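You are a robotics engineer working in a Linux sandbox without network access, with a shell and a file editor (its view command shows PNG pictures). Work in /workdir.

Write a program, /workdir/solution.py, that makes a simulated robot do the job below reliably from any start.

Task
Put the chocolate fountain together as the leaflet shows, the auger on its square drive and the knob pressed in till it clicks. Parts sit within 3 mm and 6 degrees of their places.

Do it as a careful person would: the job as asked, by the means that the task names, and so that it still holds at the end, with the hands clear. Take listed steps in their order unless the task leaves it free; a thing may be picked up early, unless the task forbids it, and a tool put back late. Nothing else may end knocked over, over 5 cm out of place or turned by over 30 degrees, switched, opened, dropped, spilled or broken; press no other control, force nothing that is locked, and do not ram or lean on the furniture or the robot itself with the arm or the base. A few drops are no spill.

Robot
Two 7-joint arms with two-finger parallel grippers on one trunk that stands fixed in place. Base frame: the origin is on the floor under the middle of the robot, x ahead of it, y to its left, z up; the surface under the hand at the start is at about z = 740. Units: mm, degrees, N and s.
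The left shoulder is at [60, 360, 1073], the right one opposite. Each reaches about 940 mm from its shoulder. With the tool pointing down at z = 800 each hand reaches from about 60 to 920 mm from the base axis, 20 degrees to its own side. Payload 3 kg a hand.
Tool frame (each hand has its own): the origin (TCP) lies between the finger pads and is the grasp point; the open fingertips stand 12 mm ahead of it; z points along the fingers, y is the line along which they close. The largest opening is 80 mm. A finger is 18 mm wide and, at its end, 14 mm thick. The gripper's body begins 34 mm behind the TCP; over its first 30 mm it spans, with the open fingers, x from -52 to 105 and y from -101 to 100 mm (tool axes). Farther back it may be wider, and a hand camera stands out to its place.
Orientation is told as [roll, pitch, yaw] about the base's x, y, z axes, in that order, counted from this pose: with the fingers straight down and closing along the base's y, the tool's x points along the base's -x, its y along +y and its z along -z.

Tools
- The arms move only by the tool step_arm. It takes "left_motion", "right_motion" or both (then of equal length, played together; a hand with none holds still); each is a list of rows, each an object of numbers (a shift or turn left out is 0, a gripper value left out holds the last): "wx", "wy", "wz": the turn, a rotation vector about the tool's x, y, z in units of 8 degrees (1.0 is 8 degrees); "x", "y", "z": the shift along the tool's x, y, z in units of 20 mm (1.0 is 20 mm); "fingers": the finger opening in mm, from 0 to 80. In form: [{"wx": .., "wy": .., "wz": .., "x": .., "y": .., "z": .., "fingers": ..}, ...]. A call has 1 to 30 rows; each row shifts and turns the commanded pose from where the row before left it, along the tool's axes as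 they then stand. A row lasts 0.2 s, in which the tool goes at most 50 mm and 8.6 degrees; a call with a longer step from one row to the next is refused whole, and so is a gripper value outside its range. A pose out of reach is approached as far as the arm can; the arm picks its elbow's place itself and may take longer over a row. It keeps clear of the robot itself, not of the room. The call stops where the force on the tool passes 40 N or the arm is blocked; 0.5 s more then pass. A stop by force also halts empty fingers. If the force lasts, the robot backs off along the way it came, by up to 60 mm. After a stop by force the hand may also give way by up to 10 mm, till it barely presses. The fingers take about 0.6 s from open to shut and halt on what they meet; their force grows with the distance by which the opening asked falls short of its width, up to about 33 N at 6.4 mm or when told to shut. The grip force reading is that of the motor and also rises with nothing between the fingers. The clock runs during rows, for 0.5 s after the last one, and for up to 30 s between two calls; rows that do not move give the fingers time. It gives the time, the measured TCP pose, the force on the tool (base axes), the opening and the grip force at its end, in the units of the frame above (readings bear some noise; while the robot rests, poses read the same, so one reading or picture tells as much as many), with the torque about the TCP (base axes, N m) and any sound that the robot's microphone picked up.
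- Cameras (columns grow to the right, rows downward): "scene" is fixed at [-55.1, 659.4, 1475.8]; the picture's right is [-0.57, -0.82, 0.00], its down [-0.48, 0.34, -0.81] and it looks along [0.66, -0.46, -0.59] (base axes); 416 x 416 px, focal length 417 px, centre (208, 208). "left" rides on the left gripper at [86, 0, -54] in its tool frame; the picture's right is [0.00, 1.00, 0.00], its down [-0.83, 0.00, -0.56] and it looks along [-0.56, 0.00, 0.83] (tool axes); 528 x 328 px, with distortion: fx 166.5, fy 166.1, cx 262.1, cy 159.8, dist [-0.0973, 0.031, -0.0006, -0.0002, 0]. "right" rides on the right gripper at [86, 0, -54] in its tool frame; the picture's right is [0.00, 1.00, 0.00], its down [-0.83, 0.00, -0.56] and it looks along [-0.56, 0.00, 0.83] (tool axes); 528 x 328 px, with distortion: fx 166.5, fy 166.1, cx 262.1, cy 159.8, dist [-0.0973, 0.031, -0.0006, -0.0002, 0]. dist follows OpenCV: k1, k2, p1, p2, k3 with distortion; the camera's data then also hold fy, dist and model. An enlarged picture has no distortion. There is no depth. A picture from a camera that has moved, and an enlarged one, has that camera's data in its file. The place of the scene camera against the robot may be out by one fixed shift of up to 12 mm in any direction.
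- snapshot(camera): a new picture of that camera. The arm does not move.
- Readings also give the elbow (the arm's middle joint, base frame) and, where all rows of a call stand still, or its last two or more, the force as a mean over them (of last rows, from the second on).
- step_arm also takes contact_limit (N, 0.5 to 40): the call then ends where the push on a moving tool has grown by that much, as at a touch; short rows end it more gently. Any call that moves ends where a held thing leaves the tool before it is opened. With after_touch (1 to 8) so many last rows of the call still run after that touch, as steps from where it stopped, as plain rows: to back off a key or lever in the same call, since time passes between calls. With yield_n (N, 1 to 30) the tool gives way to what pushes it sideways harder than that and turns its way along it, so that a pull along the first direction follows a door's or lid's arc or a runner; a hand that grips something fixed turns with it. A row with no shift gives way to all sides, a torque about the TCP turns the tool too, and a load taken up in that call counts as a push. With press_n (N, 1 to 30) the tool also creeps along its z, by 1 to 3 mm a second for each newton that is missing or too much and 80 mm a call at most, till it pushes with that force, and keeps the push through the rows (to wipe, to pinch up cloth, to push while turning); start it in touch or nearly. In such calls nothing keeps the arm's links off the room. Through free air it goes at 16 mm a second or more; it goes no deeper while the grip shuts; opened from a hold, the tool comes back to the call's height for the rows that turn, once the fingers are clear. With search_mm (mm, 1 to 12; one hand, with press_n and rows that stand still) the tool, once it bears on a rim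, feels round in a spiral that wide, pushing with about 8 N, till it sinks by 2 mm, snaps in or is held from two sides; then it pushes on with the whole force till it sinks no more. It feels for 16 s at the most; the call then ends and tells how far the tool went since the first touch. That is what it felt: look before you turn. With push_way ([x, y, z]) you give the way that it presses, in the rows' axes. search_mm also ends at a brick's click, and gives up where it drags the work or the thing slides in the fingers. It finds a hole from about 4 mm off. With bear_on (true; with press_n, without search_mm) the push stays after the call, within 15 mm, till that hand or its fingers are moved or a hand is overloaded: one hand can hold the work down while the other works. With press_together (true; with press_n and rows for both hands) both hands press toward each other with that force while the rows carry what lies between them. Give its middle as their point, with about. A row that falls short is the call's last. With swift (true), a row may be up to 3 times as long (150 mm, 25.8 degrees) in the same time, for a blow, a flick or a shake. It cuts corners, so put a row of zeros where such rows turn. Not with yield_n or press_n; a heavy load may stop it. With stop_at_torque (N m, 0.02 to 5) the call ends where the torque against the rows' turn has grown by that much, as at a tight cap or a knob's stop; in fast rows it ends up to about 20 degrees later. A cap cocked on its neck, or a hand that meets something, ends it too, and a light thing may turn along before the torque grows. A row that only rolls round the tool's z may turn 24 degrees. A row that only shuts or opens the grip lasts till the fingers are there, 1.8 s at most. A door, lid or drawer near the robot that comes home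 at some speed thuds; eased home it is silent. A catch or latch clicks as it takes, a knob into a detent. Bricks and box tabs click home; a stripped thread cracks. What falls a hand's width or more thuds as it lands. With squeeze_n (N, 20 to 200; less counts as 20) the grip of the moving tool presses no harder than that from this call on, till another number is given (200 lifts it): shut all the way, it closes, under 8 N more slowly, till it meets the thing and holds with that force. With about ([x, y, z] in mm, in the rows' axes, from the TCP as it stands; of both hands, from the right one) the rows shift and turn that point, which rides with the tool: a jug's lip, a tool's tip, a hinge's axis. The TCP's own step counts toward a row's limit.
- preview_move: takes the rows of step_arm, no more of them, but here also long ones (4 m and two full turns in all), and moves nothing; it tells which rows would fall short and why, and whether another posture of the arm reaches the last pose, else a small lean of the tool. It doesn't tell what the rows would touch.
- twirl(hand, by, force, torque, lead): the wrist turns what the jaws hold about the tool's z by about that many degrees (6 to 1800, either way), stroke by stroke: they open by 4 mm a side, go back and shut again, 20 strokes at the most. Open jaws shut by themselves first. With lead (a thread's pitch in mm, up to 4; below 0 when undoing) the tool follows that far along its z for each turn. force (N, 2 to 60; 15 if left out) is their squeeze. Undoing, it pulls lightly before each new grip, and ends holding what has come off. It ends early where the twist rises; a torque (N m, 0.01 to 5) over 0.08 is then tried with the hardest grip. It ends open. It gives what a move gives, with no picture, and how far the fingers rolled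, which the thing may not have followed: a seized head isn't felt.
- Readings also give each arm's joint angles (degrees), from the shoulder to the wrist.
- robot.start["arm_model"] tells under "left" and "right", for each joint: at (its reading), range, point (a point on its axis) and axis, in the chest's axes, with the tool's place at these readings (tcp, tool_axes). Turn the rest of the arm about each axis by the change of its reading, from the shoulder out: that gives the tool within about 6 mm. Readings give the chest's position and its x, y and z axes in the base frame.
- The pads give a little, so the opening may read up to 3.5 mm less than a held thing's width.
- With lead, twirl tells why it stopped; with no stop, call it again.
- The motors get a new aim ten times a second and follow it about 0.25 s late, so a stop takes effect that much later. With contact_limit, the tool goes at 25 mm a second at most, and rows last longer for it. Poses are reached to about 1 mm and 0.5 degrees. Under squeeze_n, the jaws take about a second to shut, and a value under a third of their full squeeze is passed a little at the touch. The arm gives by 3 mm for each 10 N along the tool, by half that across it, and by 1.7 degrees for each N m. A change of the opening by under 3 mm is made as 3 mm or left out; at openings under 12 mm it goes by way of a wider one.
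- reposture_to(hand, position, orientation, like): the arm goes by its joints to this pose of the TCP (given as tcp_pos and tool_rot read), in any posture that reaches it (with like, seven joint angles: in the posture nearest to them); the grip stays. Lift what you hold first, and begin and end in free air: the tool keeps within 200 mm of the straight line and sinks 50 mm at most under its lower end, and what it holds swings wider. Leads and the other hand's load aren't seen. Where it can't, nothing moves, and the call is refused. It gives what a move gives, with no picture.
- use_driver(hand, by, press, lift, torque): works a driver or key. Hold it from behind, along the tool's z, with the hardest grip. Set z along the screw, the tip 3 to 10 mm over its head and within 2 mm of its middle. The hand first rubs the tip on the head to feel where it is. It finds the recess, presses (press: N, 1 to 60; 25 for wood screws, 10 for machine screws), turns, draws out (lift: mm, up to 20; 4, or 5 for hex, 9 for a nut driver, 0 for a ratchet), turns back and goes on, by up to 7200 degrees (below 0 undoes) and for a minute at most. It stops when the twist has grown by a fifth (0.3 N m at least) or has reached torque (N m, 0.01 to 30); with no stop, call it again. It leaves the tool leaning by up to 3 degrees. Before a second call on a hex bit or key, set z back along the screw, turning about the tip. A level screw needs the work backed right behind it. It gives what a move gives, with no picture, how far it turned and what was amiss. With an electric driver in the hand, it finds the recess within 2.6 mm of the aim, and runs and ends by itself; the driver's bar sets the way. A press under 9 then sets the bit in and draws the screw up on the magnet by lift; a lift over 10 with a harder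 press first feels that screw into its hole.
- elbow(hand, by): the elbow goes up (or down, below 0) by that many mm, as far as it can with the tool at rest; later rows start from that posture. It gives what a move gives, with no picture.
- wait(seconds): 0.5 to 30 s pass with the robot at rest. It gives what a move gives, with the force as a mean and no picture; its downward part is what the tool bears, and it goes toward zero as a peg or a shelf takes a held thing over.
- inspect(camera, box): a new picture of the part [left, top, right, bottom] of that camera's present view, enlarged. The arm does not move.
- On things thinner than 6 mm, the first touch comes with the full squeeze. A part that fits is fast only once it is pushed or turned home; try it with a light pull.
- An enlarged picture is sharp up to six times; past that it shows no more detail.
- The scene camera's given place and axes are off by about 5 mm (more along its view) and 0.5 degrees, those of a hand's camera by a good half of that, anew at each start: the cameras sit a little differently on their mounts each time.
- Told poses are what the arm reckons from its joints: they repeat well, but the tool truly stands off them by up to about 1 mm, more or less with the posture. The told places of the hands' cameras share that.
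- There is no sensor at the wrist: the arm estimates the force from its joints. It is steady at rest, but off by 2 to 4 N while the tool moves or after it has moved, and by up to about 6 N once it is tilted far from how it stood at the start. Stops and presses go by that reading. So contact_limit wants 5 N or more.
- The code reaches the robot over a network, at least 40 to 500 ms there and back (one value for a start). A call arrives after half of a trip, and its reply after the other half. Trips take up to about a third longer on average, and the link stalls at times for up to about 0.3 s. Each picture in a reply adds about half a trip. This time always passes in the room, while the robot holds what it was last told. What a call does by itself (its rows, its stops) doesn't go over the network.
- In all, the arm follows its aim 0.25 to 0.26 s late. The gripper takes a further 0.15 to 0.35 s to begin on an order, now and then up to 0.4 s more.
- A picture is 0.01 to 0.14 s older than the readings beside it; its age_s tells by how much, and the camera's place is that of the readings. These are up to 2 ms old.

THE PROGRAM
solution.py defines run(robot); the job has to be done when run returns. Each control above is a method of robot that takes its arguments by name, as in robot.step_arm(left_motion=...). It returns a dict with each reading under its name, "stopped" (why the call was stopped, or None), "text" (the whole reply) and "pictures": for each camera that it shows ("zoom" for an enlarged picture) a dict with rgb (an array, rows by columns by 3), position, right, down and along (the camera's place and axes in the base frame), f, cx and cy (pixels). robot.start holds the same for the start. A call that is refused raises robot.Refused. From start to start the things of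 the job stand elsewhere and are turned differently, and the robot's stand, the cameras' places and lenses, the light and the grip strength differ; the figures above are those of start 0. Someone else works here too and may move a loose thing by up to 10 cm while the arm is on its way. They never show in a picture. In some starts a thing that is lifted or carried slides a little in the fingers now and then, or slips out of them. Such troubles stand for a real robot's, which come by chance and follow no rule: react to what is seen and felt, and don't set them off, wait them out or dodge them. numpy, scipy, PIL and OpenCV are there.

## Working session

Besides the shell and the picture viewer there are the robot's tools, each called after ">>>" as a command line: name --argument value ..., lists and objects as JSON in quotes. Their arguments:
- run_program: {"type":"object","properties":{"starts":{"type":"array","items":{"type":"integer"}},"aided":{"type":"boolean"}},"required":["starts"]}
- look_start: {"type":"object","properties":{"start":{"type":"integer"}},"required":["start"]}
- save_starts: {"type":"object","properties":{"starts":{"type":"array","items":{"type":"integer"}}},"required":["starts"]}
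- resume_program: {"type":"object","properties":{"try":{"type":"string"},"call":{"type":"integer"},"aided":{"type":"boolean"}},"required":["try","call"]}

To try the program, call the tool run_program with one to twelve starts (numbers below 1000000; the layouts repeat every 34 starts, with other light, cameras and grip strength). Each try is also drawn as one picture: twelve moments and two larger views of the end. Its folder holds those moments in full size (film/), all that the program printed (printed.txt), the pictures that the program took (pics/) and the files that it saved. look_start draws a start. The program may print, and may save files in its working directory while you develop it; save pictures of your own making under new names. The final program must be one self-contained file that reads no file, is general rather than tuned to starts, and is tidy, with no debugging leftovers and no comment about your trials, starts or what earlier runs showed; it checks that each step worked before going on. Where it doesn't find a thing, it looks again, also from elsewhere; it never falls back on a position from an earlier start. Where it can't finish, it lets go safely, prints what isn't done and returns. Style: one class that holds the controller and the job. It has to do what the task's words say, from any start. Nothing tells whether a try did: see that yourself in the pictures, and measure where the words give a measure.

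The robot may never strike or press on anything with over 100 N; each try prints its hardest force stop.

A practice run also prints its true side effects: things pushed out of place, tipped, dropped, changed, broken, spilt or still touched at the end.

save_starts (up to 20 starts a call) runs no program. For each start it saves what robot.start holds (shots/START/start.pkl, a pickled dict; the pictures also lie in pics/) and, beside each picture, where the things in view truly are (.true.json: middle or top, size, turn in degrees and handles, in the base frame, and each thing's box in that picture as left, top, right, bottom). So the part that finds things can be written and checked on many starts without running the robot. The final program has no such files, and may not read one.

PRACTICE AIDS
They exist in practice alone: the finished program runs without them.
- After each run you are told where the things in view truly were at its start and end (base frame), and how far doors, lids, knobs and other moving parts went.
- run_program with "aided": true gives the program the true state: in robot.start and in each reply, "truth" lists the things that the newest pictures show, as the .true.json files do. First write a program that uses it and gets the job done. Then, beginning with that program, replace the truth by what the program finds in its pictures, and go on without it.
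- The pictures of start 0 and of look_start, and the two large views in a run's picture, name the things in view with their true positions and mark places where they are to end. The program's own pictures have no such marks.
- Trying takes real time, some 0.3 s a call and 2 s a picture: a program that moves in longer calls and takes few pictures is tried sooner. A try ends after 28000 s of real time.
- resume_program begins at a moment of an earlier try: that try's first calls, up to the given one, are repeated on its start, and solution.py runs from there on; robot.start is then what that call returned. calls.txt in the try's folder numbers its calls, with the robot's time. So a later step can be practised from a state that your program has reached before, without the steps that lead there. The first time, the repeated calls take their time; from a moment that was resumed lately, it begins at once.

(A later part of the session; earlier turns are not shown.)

```bash
cd /workdir && sed -n 1,420p solution.py
```

```text
"""Put the chocolate fountain together with two arms and their hand cameras.

Each part is found by matching its known outline to the pictures, taken by a grip that clears its
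neighbours, measured again in the fingers, lowered onto the fountain by feel and checked by eye.
Units are mm, degrees and N. A pose is [x, y, z, roll, pitch, yaw]; a frame is a 4 x 4 matrix.
"""
import itertools

import cv2
import numpy as np
from scipy.optimize import least_squares
from scipy.sparse.csgraph import dijkstra
from scipy.spatial.transform import Rotation

TABLE = 740.0
SIDE = {"left": 1, "right": -1}
OTHER = {"left": "right", "right": "left"}
DOWN = np.diag([-1.0, 1.0, -1.0, 1.0])
UP = np.array([0.0, 0.0, 1.0])
GRIP = np.array([[-1, 0, 0, 0], [0, 1, 0, 0], [0, 0, -1, 6], [0, 0, 0, 1.0]])  # the tool, from its pads' middle
PARK = {hand: np.array([340.0, 470 * side, 1080, 0, 0, 0]) for hand, side in SIDE.items()}
MEETING = (560.0, 0.0, 1130.0)  # where one hand passes a part to the other
OPEN = 80.0
RELEASE = 10.0  # how much wider than a part the fingers open to let it go
LOOK = 65.0  # height over a grip from which the thing is measured
HOVER = 22.0  # height over the fountain at which a part is lined up
STAND = 22.0  # height of the auger's foot on its stand
STRAY = 100.0  # how far a thing may be from where it was last seen
SURE = 0.58  # the share of its edges that a thing has to show to count as found
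PITCHES = (0, -12, -24, -33, -39, -50, 15, 30, 42, 55)
LEVELS = (0, 20, 50, 80)  # heights at which a fallen part may rest on other things
RIGHTING = (45, 55)  # pitches from which the wrist can stand a lying part up
PARK_JOINTS = [0, -47, 0, 158, 0, 70, 0]

# The forearm as balls, the elbow first: share of the way from the wrist, offset along its hinge, radius.
FOREARM = np.array([(share, 0, 68) for share in np.linspace(1, 0, 9)]
                   + [(0, 45, 60), (0, 85, 58), (0.2, 75, 52), (0.35, 60, 52), (0.5, 30, 65)])

# How the colour changes across an edge, going outward, as weights on red, green and blue.
ANY = (0, 0, 0)
DARK_IN = (0.33, 0.33, 0.33)
BRIGHT_IN = (-0.33, -0.33, -0.33)
RED_IN = (-1, 1, 0)
RED_OUT = (1, -1, 0)
WOOD_IN = (-0.7, 0, 0.7)


def tier_shape(bore, rim):
    collar = bore + 3.5
    return dict(
        profile=[(bore, 17.5), (bore + 18, 0), (rim, 0), (rim - 1, 3), (0.6 * rim + 0.4 * collar, 13),
                 (collar, 19), (collar, 32), (bore, 32)],
        rings=[(bore, 32, DARK_IN), (collar, 32, ANY), (collar, 19, ANY), (rim, 0.5, ANY)],
        under=[(rim - 2.7, 0, ANY), (bore + 0.3, 17.5, DARK_IN)], walls=[(collar, 19, 32, ANY)],
        marks=[(bore, 32, DARK_IN), (bore, 32, DARK_IN), (rim - 4, 5, BRIGHT_IN)])


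def stand_shape(half, height):
    return dict(profile=[(0, 0), (half, 0), (half, height), (0, height)], square=True,
                squares=[(half, height, ANY), (half, 0, ANY)], silhouette=WOOD_IN,
                marks=[(1.12 * half, height - 4, WOOD_IN)], blur=5, turns=range(0, 90, 3))


# Things in their own frames. profile: (radius, height) corners of the solid. rings, squares: level
# edges (radius, height, colour). under: rings that are clear only from low down. walls: cylinders
# (radius, bottom, top, colour) whose sides show. flight: a helix (radius, top, lead). marks: rings
# that still show in a wide picture. turns: the yaws that look different. enough: the share of its
# edges that a fit has to meet.
SHAPES = {
    "base": dict(
        profile=[(0, 0), (78, 0), (78, 35), (70, 50), (50.2, 50), (50.2, 58), (48, 58), (46, 54),
                 (46, 50), (4, 50), (4, 74), (2, 77), (0, 77)],
        rings=[(48.0, 58, DARK_IN), (50.2, 58, RED_OUT)],
        marks=[(76, 40, RED_IN), (52, 54, RED_OUT), (45, 54, RED_IN)]),
    "drive": dict(
        profile=[(0, 50), (4, 50), (4, 74), (2.5, 77), (0, 77)], square=True,
        squares=[(2.5, 77, ANY), (4, 74, ANY)], turns=range(0, 90, 4)),
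    "basin": dict(
        profile=[(7.4, 0), (46, 0), (48, 9), (88.2, 28), (88.2, 34), (85.2, 34), (84, 30),
                 (42, 11.5), (42, 4), (29.6, 4), (29.6, 26), (27.8, 26), (26, 22), (26, 4), (7.4, 4)],
        rings=[(88.2, 34, ANY), (85.2, 34, ANY), (29.6, 26, ANY), (7.4, 4, ANY), (42, 11.5, ANY)],
        marks=[(88, 34, BRIGHT_IN), (88, 34, ANY), (42, 11.5, ANY)]),
    "auger stand": dict(stand_shape(40, 22), hull=[(0, 0), (40, 0), (40, 22), (5, 22), (5, 42), (0, 42)]),
    "knob stand": stand_shape(30, 20),
    "auger": dict(
        profile=[(0, 0), (10, 0), (10, 30), (4.5, 30), (4.5, 146.5), (2, 150), (0, 150)],
        hull=[(0, 0), (10, 0), (10, 136), (4.5, 136), (4.5, 150), (0, 150)],
        rings=[(10, 0, ANY), (4.5, 147, ANY), (2, 150.5, ANY)],
        walls=[(10, 0, 30, ANY), (4.5, 138, 147, ANY)], flight=(10.25, 135.6, 15),
        turns=range(0, 360, 90), enough=0.4),
    "column": dict(
        profile=[(11, 0), (25.5, 0), (25.5, 57), (22.5, 57), (22.5, 94), (19.5, 94), (19.5, 131),
                 (16.5, 131), (16.5, 167), (15.5, 168), (11, 168)],
        rings=[(11.1, 168, DARK_IN), (16.5, 167, ANY), (19.5, 130, ANY), (22.5, 93, ANY),
               (25.5, 56.8, ANY), (25.5, 0, ANY)],
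        walls=[(16.5, 131, 167, ANY), (19.5, 94, 130, ANY), (22.5, 57, 93, ANY), (25.5, 0, 57, ANY)],
        marks=[(11, 168, DARK_IN), (17, 168, BRIGHT_IN)], blur=1),
    "large tier": tier_shape(23, 68),
    "middle tier": tier_shape(20, 56),
    "small tier": tier_shape(17, 44),
    "crown": dict(
        profile=[(17.2, 2.5), (18.8, 0), (20.4, 0), (20.4, 11), (28.1, 18.5), (28.1, 27), (25, 27), (25, 19),
                 (18.2, 12.8), (6.6, 12.8), (5.8, 9.8), (17.2, 9.8)],
        rings=[(28.1, 27, ANY), (25, 27, ANY), (6.6, 12.8, ANY), (18.2, 12.8, ANY), (20.4, 0.3, ANY)],
        under=[(28.1, 18.5, ANY), (20.4, 11.5, ANY), (5.8, 9.8, ANY)], walls=[(20.4, 0, 11, ANY)],
        marks=[(28, 27, BRIGHT_IN), (28, 27, BRIGHT_IN), (7, 12.8, DARK_IN)]),
    "knob": dict(
        profile=[(0, 0), (4.7, 0), (5.7, 1.2), (5.7, 9), (11, 9), (11, 35), (6, 39), (0, 39)],
        rings=[(4.7, 0, ANY), (5.7, 1.2, ANY), (11, 9, ANY), (11, 35, ANY), (6, 39, ANY)],
        walls=[(5.7, 1.2, 9, ANY), (11, 9, 35, ANY)], silhouette=ANY, enough=0.45),
    "tub": dict(profile=[(0, 0), (50, 0), (53, 98), (57, 98), (57, 110), (0, 110)],
                rings=[(57, 110, ANY), (57, 98, ANY)], silhouette=RED_IN, marks=[(56, 106, RED_IN)]),
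}

# Parts on their sides. tilt: how far they lean. marks: their outline, or their sides, so long.
# hold: where along it the fingers take it. shifts: the places, skews and rolls of other grips.
ACROSS = [*range(-6, 7, 2), *range(174, 187, 2)]
LYING = {
    "knob": dict(tilt=90, marks=[(13, 11, DARK_IN)], blur=2.5, turns=range(0, 360, 6), hold=33,
                 shifts=((16, 23, 30), range(-180, 180, 15), (0, -8, 8))),
    "auger": dict(tilt=90, marks=[(9, 10, BRIGHT_IN)], blur=2.5, length=130, turns=ACROSS, hold=122,
                  shifts=((10, 40, 70, 100, 128), (0, 180), (0, -8, 8))),
    "column": dict(tilt=94.6, marks=[(22, 23, ANY)], blur=3, length=150, turns=ACROSS, hold=149,
                   shifts=((15, 45, 75, 112, 149), (0, 180), (0, -8, 8))),
    "crown": dict(tilt=67, marks=[(25, 24, BRIGHT_IN)], blur=3, turns=range(0, 360, 10), hold=23,
                  shifts=((23,), (0, 180), (0, -8, 8))),
}

# Parts upside down. A tier is taken from inside, by spreading the fingers in its bore to that width.
# pitches: those to try first, and the next.
UPSET = {
    "crown": dict(tip=16, width=41, pitches=(RIGHTING, PITCHES)),
    "large tier": dict(tip=3, width=18, pitches=[[0]]),
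    "middle tier": dict(tip=3, width=11.5, pitches=[[0]]),
    "small tier": dict(tip=3, width=5, pitches=[[0]]),
}

# The leaflet's steps. onto: what the part is aimed at. seat: its foot's height over the table when
# home. entry: that height where it first meets the fountain. tip: how low the fingertips take it.
STEPS = {
    "basin": dict(onto="base", seat=50, entry=77, tip=17.3, width=59, spares=[8], pitches=(0, -10, 10)),
    "auger": dict(onto="drive", seat=54, entry=77, tip=112, width=20, pitches=PITCHES[:-2],
                  spares=[18, 9], twists=(0, 12, -12, 25, -25)),
    "column": dict(onto="basin", seat=54, entry=204, tip=140, width=33, pitches=PITCHES[:-2],
                   spares=[18, 9]),
    "large tier": dict(onto="column", seat=94, entry=222, tip=21, width=53, slides=70),
    "middle tier": dict(onto="column", seat=131.3, entry=222, tip=21, width=47, slides=35),
    "small tier": dict(onto="column", seat=168, entry=222, tip=21, width=41, slides=5),
    "crown": dict(onto="column", seat=212.7, entry=222, tip=14, width=56),
    "knob": dict(onto="crown", seat=217, entry=240, width=22, slides=2, spares=[18, 9], swings=(0, 5, -5, 10, -10)),
}
TIERS = ("large tier", "middle tier", "small tier")
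SOUGHT = ("base", "basin", "auger stand", "knob stand", "crown", "large tier", "middle tier",
          "small tier", "column", "tub", "knob")
LEAFLET_HALF, LEAFLET_TOP, LEAFLET_LEAN, WALL_BEHIND = 210.0, 265.0, np.radians(30), 200.0
CELL, PAD = 0.25, 110.0


def frame_at(point, yaw=0.0, pitch=0.0, roll=0.0):
    frame = np.eye(4)
    frame[:3, :3] = Rotation.from_euler("xyz", [roll, pitch, yaw], degrees=True).as_matrix()
    frame[:3, 3] = point
    return frame


def tool_frames(poses):
    poses = np.atleast_2d(poses)
    frames = np.tile(np.eye(4), (len(poses), 1, 1))
    frames[:, :3, :3] = Rotation.from_euler("xyz", poses[:, 3:], degrees=True).as_matrix()
    frames[:, :3, 3] = poses[:, :3]
    return frames @ DOWN


def tool_frame(pose):
    return tool_frames(pose)[0]


def carry(frame, points):
    """Points given in a frame (or in each of a stack of frames), in the frame's parent."""
    origin = frame[:3, 3] if frame.ndim == 2 else frame[:, None, :3, 3]
    return np.asarray(points, float) @ np.swapaxes(frame[..., :3, :3], -1, -2) + origin


def local(frame, points):
    return (points - frame[:3, 3]) @ frame[:3, :3]


def shifted(frame, shift):
    return frame_at(shift) @ frame


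def moved(pose, shift):
    return pose + np.r_[shift, 0, 0, 0]


def unit(vectors):
    return vectors / (np.linalg.norm(vectors, axis=-1, keepdims=True) + 1e-9)


def wrap(angle, period=360.0):
    return (angle + period / 2) % period - period / 2


def heading(vector):
    return np.degrees(np.arctan2(vector[..., 1], vector[..., 0]))


def lean(frame):
    return np.degrees(np.arccos(np.clip(frame[2, 2], -1, 1)))


def radius_of(name):
    return max(radius for radius, _ in SHAPES[name]["profile"])


def height_of(name):
    return max(z for _, z in SHAPES[name]["profile"])


def middle_of(name, frame):
    return carry(frame, UP * height_of(name) / 2)


def lies(frame):
    return 45 < lean(frame) <= 135


def upset(frame):
    return lean(frame) > 135


def from_inside(name, frame):
    return name in TIERS and upset(frame)


def yaw_of(frame):
    """How a thing is turned; if it lies, the way its foot points."""
    return heading(-frame[:3, 2] if lies(frame) else frame[:3, 0])


def tilts_of(name):
    """The leans at which a thing can rest on the table."""
    return [0] * (name != "knob") + ([LYING[name]["tilt"]] if name in LYING else []) + [180] * (name in UPSET)


def resting(name, point, yaw, tilt=0):
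    """A thing's frame on the table, with its middle over the point."""
    frame = frame_at([point[0], point[1], 0], yaw, -tilt) @ frame_at(-height_of(name) / 2 * UP)
    lowest = carry(frame, [(-radius, 0, z) for radius, z in SHAPES[name]["profile"]])[:, 2].min()
    return shifted(frame, (TABLE - lowest) * UP)


def spun(frame, turn):
    """The frame turned about its own z."""
    return frame @ frame_at([0, 0, 0], turn)


def swung(grip, swing):
    """A held thing's frame in the tool's, turned about the line between the pads."""
    return frame_at([0, 0, 6], 0, swing) @ frame_at([0, 0, -6]) @ grip


def tipped(name, frame, yaw, pitch=0.0, roll=0.0):
    """The frame turned about the thing's middle, by angles about the base's axes."""
    middle = middle_of(name, frame)
    return frame_at(middle, yaw, pitch, roll) @ frame_at(-middle) @ frame


def settled(name, frame):
    """The frame laid flat on the table."""
    tilt = min(tilts_of(name), key=lambda rest: abs(rest - lean(frame)))
    flat = resting(name, middle_of(name, frame), heading(-frame[:3, 2]), tilt)
    return spun(flat, heading((np.linalg.inv(flat) @ frame)[:3, 0]))


class Fountain:
    def __init__(self, robot):
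        self.robot = robot
        self.reading = robot.start
        self.yaw = {hand: robot.start[hand + "_tool_rot"][2] for hand in SIDE}
        self.shoulder = {hand: np.add(robot.start["arm_model"][hand]["point"][1],
                                      robot.start["chest position"]) for hand in SIDE}
        self.lens = {hand: robot.start["pictures"][hand] for hand in SIDE}
        self.mount = {hand: np.linalg.inv(self.tool(hand)) @ self.camera_frame(self.lens[hand])
                      for hand in SIDE}
        self.trim = {hand: np.eye(4) for hand in SIDE}
        self.fields = {}
        self.place = {}
        self.lost = set(SOUGHT)
        self.fallen = set()
        self.held = {}
        self.calibrated = set()
        self.leaflet_match = 0.5
        self.turned = {"base": 0}
        self.clicked = False
        self.proof = {}
        self.stack = ["base"]
        self.troubles = np.empty((0, 6))

    # ---- solids and free room ----

    def field(self, name, kind):
        """Signed distance from a thing's profile, on a grid of radius and height."""
        if (name, kind) not in self.fields:
            corners = np.array(SHAPES[name].get(kind, SHAPES[name]["profile"]), float) + [0, PAD]
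            width, height = ((corners.max(0) + PAD) / CELL).astype(int)
            solid = np.zeros((height, width), np.uint8)
            cv2.fillPoly(solid, [np.round(corners / CELL).astype(np.int32)], 1)
            outside, inside = (cv2.distanceTransform(m, cv2.DIST_L2, 5) for m in (1 - solid, solid))
            self.fields[name, kind] = (outside - np.maximum(inside - 1, 0)) * CELL
        return self.fields[name, kind]

    def distance(self, name, frame, points, kind="profile", spread=0.0):
        """Signed distance of the points from a thing that is taken as wider by spread."""
        x, y, z = np.moveaxis(local(frame, points), -1, 0)
        if name == "leaflet":
            front = z * np.sin(LEAFLET_LEAN) - x * np.cos(LEAFLET_LEAN)
            return np.maximum.reduce([front, np.abs(y) - LEAFLET_HALF - 10, z - LEAFLET_TOP]) - spread
        radius = np.maximum(abs(x), abs(y)) if SHAPES[name].get("square") else np.hypot(x, y)
        field = self.field(name, kind)
        rows = np.clip((z + PAD) / CELL + 0.5, 0, field.shape[0] - 1).astype(int)
        return field[rows, np.clip((radius - spread) / CELL + 0.5, 0, field.shape[1] - 1).astype(int)]

    @staticmethod
    def hand_balls(opening):
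        """The gripper and wrist as balls (x, y, z, radius) in the tool frame."""
        half, grid = opening / 2, itertools.product
        balls = [(x, s * (half + y), z, 4) for x, s, y, z in grid((-5, 0, 5), (-1, 1), (4, 10), (8, 2, -4))]
        balls += [(x, s * (half + y), z, 7) for x, s, (y, z) in grid((-4, 4), (-1, 1), ((14, -13), (19, -25)))]
        balls += [(x, y, -44, 10) for x, y in grid((-10, 0, 10), np.linspace(-92, 92, 17))]
        balls += [(0, y, z, 23) for y, z in grid(np.linspace(-82, 82, 7), (-64, -86))]
        balls += [(-38, 0, -64, 19), (-38, 0, -85, 19), (93, 0, -63, 19), (68, 0, -75, 10), (45, 0, -85, 10),
                  (0, 0, -137, 48), (-45, 45, -130, 26), (-45, -45, -130, 26), (0, 0, -195, 56), (0, 0, -245, 52)]
        return np.array(balls, float)

    @staticmethod
    def skin(name, frame):
        """Points spread over a thing's surface."""
        corners = np.array(SHAPES[name].get("hull", SHAPES[name]["profile"]), float)
        points = []
        for a, b in zip(corners, np.roll(corners, 1, 0)):
            for radius, z in np.linspace(a, b, int(np.linalg.norm(b - a) / 18) + 1, endpoint=False):
                turn = np.linspace(0, 2 * np.pi, int(radius / 3) + 4, endpoint=False)
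                points += [(radius * np.cos(t), radius * np.sin(t), z) for t in turn]
        return carry(frame, points)

    def posture(self, hand, poses):
        """The forearm's balls at each pose, with the elbow up, and the slack left to the joints' limits."""
        poses = np.atleast_2d(poses)
        frames, shoulder = tool_frames(poses), self.shoulder[hand]
        along = frames[:, :3, 2]
        flange = frames[:, :3, 3] - 207 * along
        forearm = unit(flange - shoulder)
        for _ in range(4):
            out = unit(forearm - along * (forearm * along).sum(1, keepdims=True))
            wrist = flange - 88 * out
            span = np.linalg.norm(wrist - shoulder, axis=1, keepdims=True)
            line = (wrist - shoulder) / span
            rise = unit(UP - line * line[:, 2:])
            part = np.clip((span ** 2 + 326.6 ** 2 - 392.8 ** 2) / (2 * span), -326.6, 326.6)
            height = np.sqrt(326.6 ** 2 - part ** 2)
            elbow = shoulder + part * line + height * rise
            dip = np.arctan2(height, span - part) + np.radians(12.1)
            forearm = np.cos(dip) * line - np.sin(dip) * rise
        twist = np.degrees(np.arctan2(-(out * frames[:, :3, 1]).sum(1), -(out * frames[:, :3, 0]).sum(1)))
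        rough = poses[:, 5] - heading(wrist - shoulder)
        twist = SIDE[hand] * (rough + wrap(twist - rough))
        bend = np.degrees(np.arccos(np.clip((forearm * along).sum(1), -1, 1)))
        limits = [0.5 * (716 - span[:, 0]), 0.5 * (span[:, 0] - 230), twist + 195, 100 - twist, bend - 12, 150 - bend]
        arms = np.stack([elbow - wrist, SIDE[hand] * np.cross(along, out)], 1)
        return wrist[:, None] + FOREARM[:, :2] @ arms, np.min(limits, axis=0)

    def arm_balls(self, hand, poses, opening):
        forearm, slack = self.posture(hand, poses)
        tool = self.hand_balls(opening)
        return np.hstack([carry(tool_frames(poses), tool[:, :3]), forearm]), np.r_[tool[:, 3], FOREARM[:, 2]], slack

    def room(self, hand, poses, opening=OPEN, load=None, skip=(), floor=0.0, far=None):
        """The gap that arm and load (name, grip) leave at each pose; the joints' limits count as walls.

        The things in skip are left out, and fingers and load may come nearer to the table by floor.
        The other hand is at the pose far, or else parked.
        """
        poses = np.atleast_2d(poses)
        centres, radii, slack = self.arm_balls(hand, poses, opening)
        result, within = 3 + 2 * slack, slack > -15
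        if not within.any():
            return result
        centres = centres[within]
        far_centres, far_radii, _ = self.arm_balls(OTHER[hand], PARK[OTHER[hand]] if far is None else far, OPEN)
        big, far_big = radii > 15, far_radii > 15
        apart = np.linalg.norm(centres[:, big, None] - far_centres[0, far_big], axis=-1)
        gaps = [result[within], (apart - radii[big, None] - far_radii[far_big]).min((1, 2)) - 25]
        if load:
            extra = carry(tool_frames(poses[within]), self.skin(*load))
            centres, radii = np.hstack([centres, extra]), np.r_[radii, np.zeros(extra.shape[1])]
        gaps.append((centres[..., 2] - radii + floor * (radii < 8)).min(1) - TABLE)
        if "leaflet" in self.place:
            gaps.append(self.place["leaflet"][0, 3] + WALL_BEHIND - (centres[..., 0] + radii).max(1))
        gaps += [(self.distance(name, frame, centres, "hull", STRAY * self.astray(name)) - radii).min(1)
                 for name, frame in self.place.items() if name not in skip]
        result[within] = np.min(gaps, axis=0)
        return result

    @staticmethod
    def path(corners, stride=15.0, turn=6.0):
        """Poses along straight legs through the corners, the first corner left out."""
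        legs = []
        for a, b in zip(corners, corners[1:]):
            count = max(np.linalg.norm(b[:3] - a[:3]) / stride, np.abs(b[3:] - a[3:]).sum() / turn, 1)
            legs.append(np.linspace(a, b, int(np.ceil(count)) + 1)[1:])
        return np.vstack(legs)

    def azimuth(self, hand, point):
        return float(heading(np.asarray(point[:3]) - self.shoulder[hand]))

    def pose_for(self, hand, frame):
        """A tool frame as a pose, its yaw within the turn that this wrist can make."""
        angles = Rotation.from_matrix((frame @ DOWN)[:3, :3]).as_euler("xyz", degrees=True)
        middle = self.azimuth(hand, frame[:3, 3]) - 47 * SIDE[hand]
```

```bash
cd /workdir && sed -n 420,800p solution.py
```

```text
        middle = self.azimuth(hand, frame[:3, 3]) - 47 * SIDE[hand]
        return np.r_[frame[:3, 3], angles[:2], middle + wrap(angles[2] - middle)]

    # ---- pictures ----

    @staticmethod
    def camera_frame(picture):
        u, _, vt = np.linalg.svd(np.stack([picture[axis] for axis in ("right", "down", "along")], 1))
        frame = frame_at(picture["position"])
        frame[:3, :3] = u @ vt
        return frame

    @staticmethod
    def project(view, points):
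        x, y, z = np.moveaxis(local(view["frame"], points), -1, 0)
        z = np.maximum(z, 1.0)
        x, y = x / z, y / z
        if view.get("dist") is not None:
            k1, k2, p1, p2, _ = view["dist"]
            square = np.minimum(x * x + y * y, 6.0)
            bulge = 1 + square * (k1 + k2 * square)
            x, y = (x * bulge + 2 * p1 * x * y + p2 * (square + 2 * x * x),
                    y * bulge + 2 * p2 * x * y + p1 * (square + 2 * y * y))
        return np.stack([view["cx"] - 0.5 + view["f"] * x, view["cy"] - 0.5 + view.get("fy", view["f"]) * y], -1)

    def develop(self, hand, picture):
        """A picture with its true camera frame and its colour gradients."""
        told = self.camera_frame(picture)
        view = dict(picture, told=told, frame=told @ self.trim[hand], hand=hand,
                    tool=self.tool(hand), opening=self.opening(hand))
        view["tone"] = 16 * np.sqrt(picture["rgb"].astype(np.float32) + 4)
        smooth = cv2.GaussianBlur(view["tone"], (0, 0), 1.0)
        view["slope"] = [cv2.Sobel(smooth, cv2.CV_32F, dx, 1 - dx) / 8 for dx in (1, 0)]
        view["noise"] = max(0.8, 3 * float(np.median(np.abs(view["slope"][0]))))
        return view

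    def wide_view(self, hand):
        return self.develop(hand, self.robot.snapshot(camera=hand)["pictures"][hand])

    def close_view(self, hand, points, margin):
        """An enlarged picture that holds the points and margin mm around them, or None."""
        lens = self.lens_at(hand, self.pose(hand))
        around = np.vstack([np.eye(3)[:2], -np.eye(3)[:2]]) * margin
        pixels = self.project(lens, (points[:, None] + around).reshape(-1, 3))
        size = np.array(lens["rgb"].shape[1::-1])
        middle = (pixels.min(0) + pixels.max(0)) / 2
        half = np.maximum(np.ptp(pixels, axis=0) / 2 + 2, size / 12)
        low, high = np.clip(middle - half, 0, size).astype(int), np.clip(middle + half, 0, size).astype(int)
        if (high - low).min() < 20:
            return None
        reply = self.robot.inspect(camera=hand, box=[int(v) for v in (*low, *high)])
        return self.develop(hand, reply["pictures"]["zoom"])

    def outline(self, name, eye):
        """A thing's edges from an eye in its frame: rows of point, tangent, outward step and colour."""
        def edge(points, outward, colour):
            outward, colour = (np.broadcast_to(v, points.shape) for v in (outward, colour))
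            return np.hstack([points, unit(np.gradient(points, axis=0)), outward, colour])

        if name == "leaflet":
            slope = np.array([np.tan(LEAFLET_LEAN), 0, 1]) * LEAFLET_TOP
            ends = np.array([[0, -LEAFLET_HALF, 1], [0, LEAFLET_HALF, 1]])
            return np.vstack([edge(np.linspace(*ends, 22), [-1, 0, 0], BRIGHT_IN)] +
                             [edge(np.linspace(end, end + 0.3 * slope, 16), unit(end), BRIGHT_IN) for end in ends])
        shape, edges = SHAPES[name], []
        bearing, away = np.arctan2(eye[1], eye[0]), np.hypot(eye[0], eye[1])

        def spokes(turn):
            return np.stack([np.cos(turn), np.sin(turn), np.zeros_like(turn)], -1)

        for radius, z, colour in shape.get("rings", []) + (shape.get("under", []) if eye[2] < 0.6 * away else []):
            out = spokes(np.linspace(0, 2 * np.pi, int(np.clip(2.5 * radius, 28, 72)), endpoint=False))
            edges.append(edge(radius * out + z * UP, out, colour))
        for half, z, colour in shape.get("squares", ()):
            for out in spokes(np.arange(4) * np.pi / 2):
                across = np.linspace(-0.85, 0.85, 14)[:, None] * np.cross(UP, out)
                edges.append(edge(half * (out + across) + z * UP, out, colour))
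        for radius, low, high, colour in shape.get("walls", ()):
            if away > 1.2 * radius:
                heights = np.linspace(low + 1, high - 1, int(np.clip((high - low) / 1.3, 6, 16)))[:, None]
                for out in spokes(bearing + np.array([-1, 1]) * np.arccos(radius / away)):
                    edges.append(edge(radius * out + heights * UP, out, colour))
        if "flight" in shape:
            radius, top, lead = shape["flight"]
            turn = np.radians(np.arange(-2460, 0, 12.0))
            flight = edge(radius * spokes(turn) + (top + lead * turn[:, None] / (2 * np.pi)) * UP, spokes(turn), ANY)
            edges.append(flight[np.abs(np.cos(turn - bearing)) < 0.6])
        edges = np.vstack(edges)
        return self.silhouette(name, edges, eye) if "silhouette" in shape else edges

    def silhouette(self, name, edges, eye):
        """Those edges that have the thing on one side only, with its colour against the ground."""
        rays = unit(edges[:, :3] - eye)
        side = unit(np.cross(rays, edges[:, 3:6]))
        line = edges[:, None, :3] + np.arange(-45, 45, 1.0)[:, None] * rays[:, None]
        plus, minus = (self.distance(name, np.eye(4), line + step * side[:, None]).min(1) for step in (1, -1))
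        edges[:, 6:9], edges[:, 9:] = side * np.sign(plus - minus)[:, None], SHAPES[name]["silhouette"]
        return edges[np.maximum(plus, minus) > 0.7]

    def in_sight(self, view, points, solids):
        """Which points neither the solids nor the hand's own fingers hide."""
        rays = view["frame"][:3, 3] - points
        steps = np.r_[np.arange(1.2, 30, 1.2), np.arange(30, 260, 3.0)]
        length = np.linalg.norm(rays, axis=1, keepdims=True)
        samples = points[:, None] + rays[:, None] * np.minimum(steps / length, 0.9)[..., None]
        clear = np.ones(len(points), bool)
        for name, frame in solids.items():
            clear &= self.distance(name, frame, samples).min(1) > -0.45
        near = points[:, None] + rays[:, None] * (1 - np.minimum(np.arange(60, 150, 3.0) / length, 1))[..., None]
        x, y, z = np.moveaxis(local(view["tool"], near), -1, 0)
        side = np.abs(y) - view["opening"] / 2
        finger = (np.abs(x) < 11) & (z < 13.5) & (side > np.where(z > -9, -1, 6)) & (side < np.where(z > -9, 16, 28))
        palm = (np.abs(x) < 22) & (z < -33) & (np.abs(y) < 105)
        pixels = self.project(view, points)
        inside = ((pixels > 4) & (pixels < np.array(view["rgb"].shape[1::-1]) - 5)).all(1)
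        return clear & inside & ~(finger | palm).any(1)

    def solids(self, view, name, frame):
        """The thing at this frame, with all else that could stand before it."""
        solids = {other: at for other, at in self.place.items() if other in self.stack or not self.astray(other)}
        if name in self.stack and name in solids:
            shift = (frame - solids[name])[:3, 3] * [1, 1, 0]
            solids.update({other: shifted(solids[other], shift) for other in self.stack})
        if view["hand"] in self.held:
            load, grip = self.load(view["hand"])
            solids[load] = view["tool"] @ grip
        solids[name] = frame
        if name == "leaflet":
            del solids[name]
        eye, middle = view["frame"][:2, 3], frame[:2, 3]
        reach = np.linalg.norm(eye - middle) + 170
        return {other: at for other, at in solids.items() if other == "leaflet"
                or np.linalg.norm(at[:2, 3] - eye) + np.linalg.norm(at[:2, 3] - middle) < reach + 90}

    def edges(self, name, frame, view):
        """The visible edge points with pixel, outward normal in the picture and colour."""
        rows = self.outline(name, local(frame, view["frame"][:3, 3]))
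        points = carry(frame, rows[:, :3])
        keep = self.in_sight(view, points, self.solids(view, name, frame))
        rows, points = rows[keep], points[keep]
        pixels = self.project(view, points)
        tangent, outward = (self.project(view, points + 0.1 * rows[:, k:k + 3] @ frame[:3, :3].T) - pixels
                            for k in (3, 6))
        normals = unit(tangent[:, ::-1] * [1, -1])
        normals *= np.where((normals * outward).sum(1, keepdims=True) < 0, -1, 1)
        return points, pixels, normals, rows[:, 9:]

    @staticmethod
    def contrast(view, pixels, normals, colours):
        """How strongly the picture changes across each edge at the pixels (samples, edges, 2)."""
        spots = np.ascontiguousarray(pixels, np.float32)
        dx, dy = (cv2.remap(slope, spots, None, cv2.INTER_LINEAR) for slope in view["slope"])
        nx, ny, colours = (v.astype(np.float32) for v in (normals[:, :1], normals[:, 1:], colours))
        across, along = dx * nx + dy * ny, dx * ny - dy * nx
        strength = np.where(colours.any(1), (across * colours).sum(-1), np.sqrt((across ** 2).mean(-1)))
        return np.maximum(strength - 0.7 * np.sqrt((along ** 2).mean(-1)), 0)

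    def scan(self, name, view, frame, shifts):
        """How well the thing's edges match at each shift of the frame, from 0 to 1."""
        points, _, normals, colours = self.edges(name, frame, view)
        if not len(points):
            return np.zeros(len(shifts))
        keep = slice(None, None, 1 + len(points) // 110)
        pixels = self.project(view, points[keep] + shifts[:, None])
        strength = self.contrast(view, pixels, normals[keep], colours[keep])
        return (strength / (strength + 3 * view["noise"])).sum(1) / max(strength.shape[1], 25)

    def refine(self, name, view, frame, freedom, pivot=None):
        """Draw the frame onto the edges; gives it with the share of edge points that were met.

        freedom is how far it may be off, along and about its own axes or those of the frame pivot.
        """
        pivot = frame if pivot is None else pivot
        first, change, prior = frame, np.zeros(6), np.diag(1 / np.square(freedom))
        for window in (5.0, 3.5, 2.5, 2.5, 2.5):
            points, pixels, normals, colours = self.edges(name, frame, view)
            if len(points) < 12:
                return first, 0.0
            pull = np.stack([((self.project(view, points + 0.1 * axis) - pixels) * normals).sum(1) * 10
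                             for axis in pivot[:3, :3].T], 1)
            scale = max(1.0, 0.25 * float(np.median(np.linalg.norm(pull, axis=1))))
            steps = np.linspace(-window, window, 41)
            strength = self.contrast(view, pixels + scale * steps[:, None, None] * normals, normals, colours)
            peak = (strength >= np.roll(strength, 1, 0)) & (strength > np.roll(strength, -1, 0))
            peak[[0, -1]] = False
            worth = peak * strength * np.exp(-(steps[:, None] / window) ** 2)
            found = worth.max(0) > view["noise"]
            if found.sum() < 12:
                return first, 0.0
            misses = steps[worth.argmax(0)][found]
            slopes = np.hstack([pull, np.radians(np.cross(local(pivot, points), pull))])[found] / scale
            step = np.zeros(6)
            for _ in range(6):
                weight = 40 / len(misses) / (1 + ((misses - slopes @ step) / (0.3 * window)) ** 2) ** 2
                step = np.linalg.solve(slopes.T @ (weight[:, None] * slopes) + prior,
                                       slopes.T @ (weight * misses) - prior @ change)
            change += step
            frame = pivot @ frame_at(change[:3], *change[:2:-1]) @ np.linalg.inv(pivot) @ first
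        return frame, (np.abs(misses) < 1.1).sum() / max(len(points), 40)

    def seek(self, name, view, frames, reach, freedom, axes=None, pivot=None, stiffness=0.0):
        """The best fit within reach of any of the frames, searching along two axes (x and y if None).

        stiffness is what each degree counts against a fit that leans from the middle one of the frames.
        """
        def merit(fit):
            match = self.scan(name, view, fit[0], np.zeros((1, 3)))[0]
            return match + 0.3 * fit[1] - stiffness * lean(np.linalg.inv(frames[len(frames) // 2]) @ fit[0])

        eye, axes = view["frame"][:3, 3], np.eye(3)[:2] if axes is None else axes
        ray = carry(frames[0], self.outline(name, local(frames[0], eye))[:, :3].mean(0)) - eye
        stride = max(2.2 * np.linalg.norm(ray) / view["f"], reach / 28)
        line = np.arange(-(reach // stride), reach // stride + 1) * stride
        shifts = np.array(list(itertools.product(line, line))) @ axes
        scores = np.array([self.scan(name, view, frame, shifts) for frame in frames])
        starts = [shifted(frames[k], shifts[scores[k].argmax()]) for k in np.argsort(-scores.max(1))[:6]]
        fits = [self.refine(name, view, frame, freedom, pivot) for frame in starts + [frames[len(frames) // 2]]]
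        if min(freedom[:3]) > 1:
            best = max(fits, key=merit)[0]
            fits += [self.refine(name, view, shifted(best, depth * unit(ray)), freedom, pivot)
                     for depth in (-4, -2, 2, 4)]
        return max(fits, key=merit)

    def support(self, name, frame, view):
        """How much of a thing's outline is met, counting only the direction in which that is least."""
        _, pixels, normals, colours = self.edges(name, frame, view)
        around = pixels + np.array([-1.5, 0, 1.5])[:, None, None] * normals
        met = normals[self.contrast(view, around, normals, colours).max(0) > view["noise"]]
        return np.linalg.eigvalsh(met.T @ met)[0] / len(self.outline(name, local(frame, view["frame"][:3, 3])))

    def darkness(self, name, frame, view):
        """The share of a thing's outline that is in sight and has it darker than all around."""
        points, pixels, normals, _ = self.edges(name, frame, view)
        if len(points) < 12:
            return 0.0
        per_mm = view["f"] / np.linalg.norm(points.mean(0) - view["frame"][:3, 3])
        grey = cv2.GaussianBlur(view["rgb"].mean(2).astype(np.float32), (0, 0), 0.5 * per_mm)
        inside, outside = (cv2.remap(grey, np.float32(pixels + step * per_mm * normals)[None], None,
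                                     cv2.INTER_LINEAR, borderMode=cv2.BORDER_REPLICATE)[0] for step in (-2, 4))
        dark = (inside < 0.9 * outside) & (inside < 0.8 * np.median(outside))
        return dark.sum() / len(self.outline(name, local(frame, view["frame"][:3, 3])))

    def sweep(self, name, view, level, tilt):
        """Frames level mm over the table at which a wide picture shows the thing's marks, best first."""
        shape, cell = (LYING if 0 < tilt < 180 else SHAPES)[name], 2.0
        length = shape.get("length", 0)
        yaws = range(0, 180, 6) if length else [0]
        axes = np.arange(250, 1120, cell), view["frame"][1, 3] + np.arange(-400, 400, cell)
        grid = np.stack(np.meshgrid(*axes, indexing="ij"), -1)
        size = grid.shape[:2]
        total = np.zeros((len(yaws), *size), np.float32)
        for radius, z, colour in shape.get("marks", ()):
            height = TABLE + level + (height_of(name) - z if tilt == 180 else z)
            pixels = self.project(view, np.dstack([grid, np.full(size, height)]))
            plane = cv2.remap(view["tone"], np.float32(pixels), None, cv2.INTER_LINEAR, borderMode=cv2.BORDER_REPLICATE)
            plane = plane @ np.float32(colour if any(colour) else DARK_IN)
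            plane = cv2.GaussianBlur(plane, (0, 0), shape.get("blur", 1.5) / cell)
            dx, dy = (cv2.Sobel(plane, cv2.CV_32F, 1 - k, k) / 8 for k in (1, 0))
            for (layer, yaw), step in itertools.product(zip(total, yaws), range(24)):
                turn = np.radians(yaw + 90 + 180 * step if length else 15 * step)
                c, s = np.float32([np.cos(turn), np.sin(turn)])
                across = dx * c + dy * s if any(colour) else np.abs(dx * c + dy * s)
                strength = np.maximum(across - 0.5 * np.abs(dx * s - dy * c), 0)
                x, y = (radius * np.array([c, s]) + length * (step / 23 - 0.5) * np.array([-s, c])) / cell
                layer += cv2.warpAffine(strength / (strength + 3), np.float32([[1, 0, -y], [0, 1, -x]]), size[::-1])
        best = total.max(0) / (24 * len(shape.get("marks", [0])))
        peaks = np.argwhere((best == cv2.dilate(best, np.ones((21, 21), np.uint8))) & (best > 0.3))
        return [shifted(resting(name, grid[i, j], yaws[total[:, i, j].argmax()], tilt), level * UP)
                for i, j in sorted(peaks, key=lambda peak: -best[tuple(peak)])]

    # ---- readings and moves ----

    def pose(self, hand):
        roll, pitch, yaw = self.reading[hand + "_tool_rot"]
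        return np.r_[self.reading[hand + "_tcp_pos"], roll, pitch, self.yaw[hand] + wrap(yaw - self.yaw[hand])]

    def tool(self, hand):
        return tool_frame(self.pose(hand))

    def opening(self, hand):
        return self.reading[hand + "_grip_width"]

    def command(self, hand, rows, **options):
        """Play the rows; gives why they stopped early, or None."""
        self.reading = self.robot.step_arm(**{hand + "_motion": rows}, **options)
        self.yaw[hand] = self.pose(hand)[5]
        heard = [line for line in self.reading["text"].splitlines() if "heard" in line]
        self.clicked |= any("snap" in line or "click" in line for line in heard)
        if hand in self.held and (abs(self.opening(hand) - self.held[hand]["width"]) > 5
                                  or "left the tool" in (self.reading["stopped"] or "")):
            name = self.held[hand]["name"]
            self.let_go(hand, fallen=True)
            raise RuntimeError(f"the {name} slipped out of the fingers")
        return self.reading["stopped"]

    def let_go(self, hand, fallen=False):
        """Open the fingers and rise. Over the fountain's middle the load counts as on it, else as on the table."""
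        held = self.held.pop(hand)
        name, frame = held["name"], self.tool(hand) @ held["grip"]
        if np.linalg.norm((frame - self.place["base"])[:2, 3]) < 15 and not lies(frame):
            self.turned[name] = yaw_of(frame)
            self.stack.append(name)
            self.restack(self.place["base"][:3, 3])
        else:
            self.keep(name, settled(name, frame))
            self.fallen.discard(name)
            if fallen:
                self.fallen.add(name)
                self.lost.add(name)
        self.fingers(hand, held["loose"])
        self.rise(hand, 45)
        self.fingers(hand, OPEN)

    def fingers(self, hand, opening):
        self.command(hand, [{"fingers": float(min(opening, OPEN))}, {}, {}])

    def glide(self, hand, goal, stride=40.0, **options):
        """Move straight to a pose; gives why it stopped early, or None."""
        poses = self.path([self.pose(hand), goal], stride, 7.0)
        for leg in np.array_split(poses, -(-len(poses) // 24)):
            frames = tool_frames(np.vstack([self.pose(hand), leg]))
            steps = np.linalg.inv(frames[:-1]) @ frames[1:]
            turns = Rotation.from_matrix(steps[:, :3, :3]).as_rotvec(degrees=True)
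            rows = [dict(zip(("x", "y", "z", "wx", "wy", "wz"), map(float, numbers)))
                    for numbers in np.hstack([steps[:, :3, 3] / 20, turns / 8])]
            stopped = self.command(hand, rows + [{}], **options)
            if stopped:
                return stopped
        return None

    def move(self, hand, goal, stride=40.0, **options):
        """Move straight through free air, and make sure of having arrived."""
        for _ in range(3):
            stopped = self.glide(hand, goal, stride, **options)
            if stopped:
                raise RuntimeError(f"the {hand} arm was stopped: {stopped}")
            miss = np.linalg.inv(tool_frame(goal)) @ self.tool(hand)
            if np.abs(miss[:3, 3]).max() < 4 and Rotation.from_matrix(miss[:3, :3]).magnitude() < np.radians(2.5):
                return
        raise RuntimeError(f"the {hand} arm fell short")

    def settle(self, hand, goal, tolerance, tip=(0, 0, 0)):
        """Move to a pose near by, and trim it till the tool's point tip is in place."""
        if np.abs(self.pose(hand) - goal).max() > 1.5:
            self.move(hand, goal, 15.0)
        for _ in range(4):
            miss = carry(tool_frame(goal), tip) - carry(self.tool(hand), tip)
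            if np.linalg.norm(miss[:2]) < tolerance and abs(miss[2]) < 1:
                break
            self.move(hand, moved(self.pose(hand), 0.8 * miss))

    def rise(self, hand, height):
        self.move(hand, moved(self.pose(hand), height * UP), 15.0)

    def retreat(self, hand):
        """Go straight up above all that stands on the table, drawing the arm in where it must."""
        pose = self.pose(hand)
        inward = unit(np.r_[self.shoulder[hand][:2] - pose[:2], 0])
        for pull in range(0, 200, 20):
            goal = moved(pose, max(1020 - self.lowest(hand), 0) * UP + pull * inward)
            if self.posture(hand, goal)[1][0] > 0:
                return self.move(hand, goal, 25.0)
        return self.rise(hand, 50)

    def load(self, hand):
        return (self.held[hand]["name"], self.held[hand]["grip"]) if hand in self.held else None

    def lowest(self, hand):
        """The height of the load's lowest point, or else of the grasp point."""
        points = self.skin(*self.load(hand)) if hand in self.held else np.zeros((1, 3))
        return carry(self.tool(hand), points)[:, 2].min()

    def route(self, hand, goal):
        """Corners of a short and roomy way to the goal, or None; a load goes up first, and then across."""
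        start = self.pose(hand)
        scale = np.array([1, 1, 1, 3, 3, 3])

        def gaps(poses):
            return self.room(hand, poses, self.opening(hand), self.load(hand), far=self.pose(OTHER[hand]))

        ends, top, nodes = gaps([start, goal]), max(start[2], goal[2]), []
```

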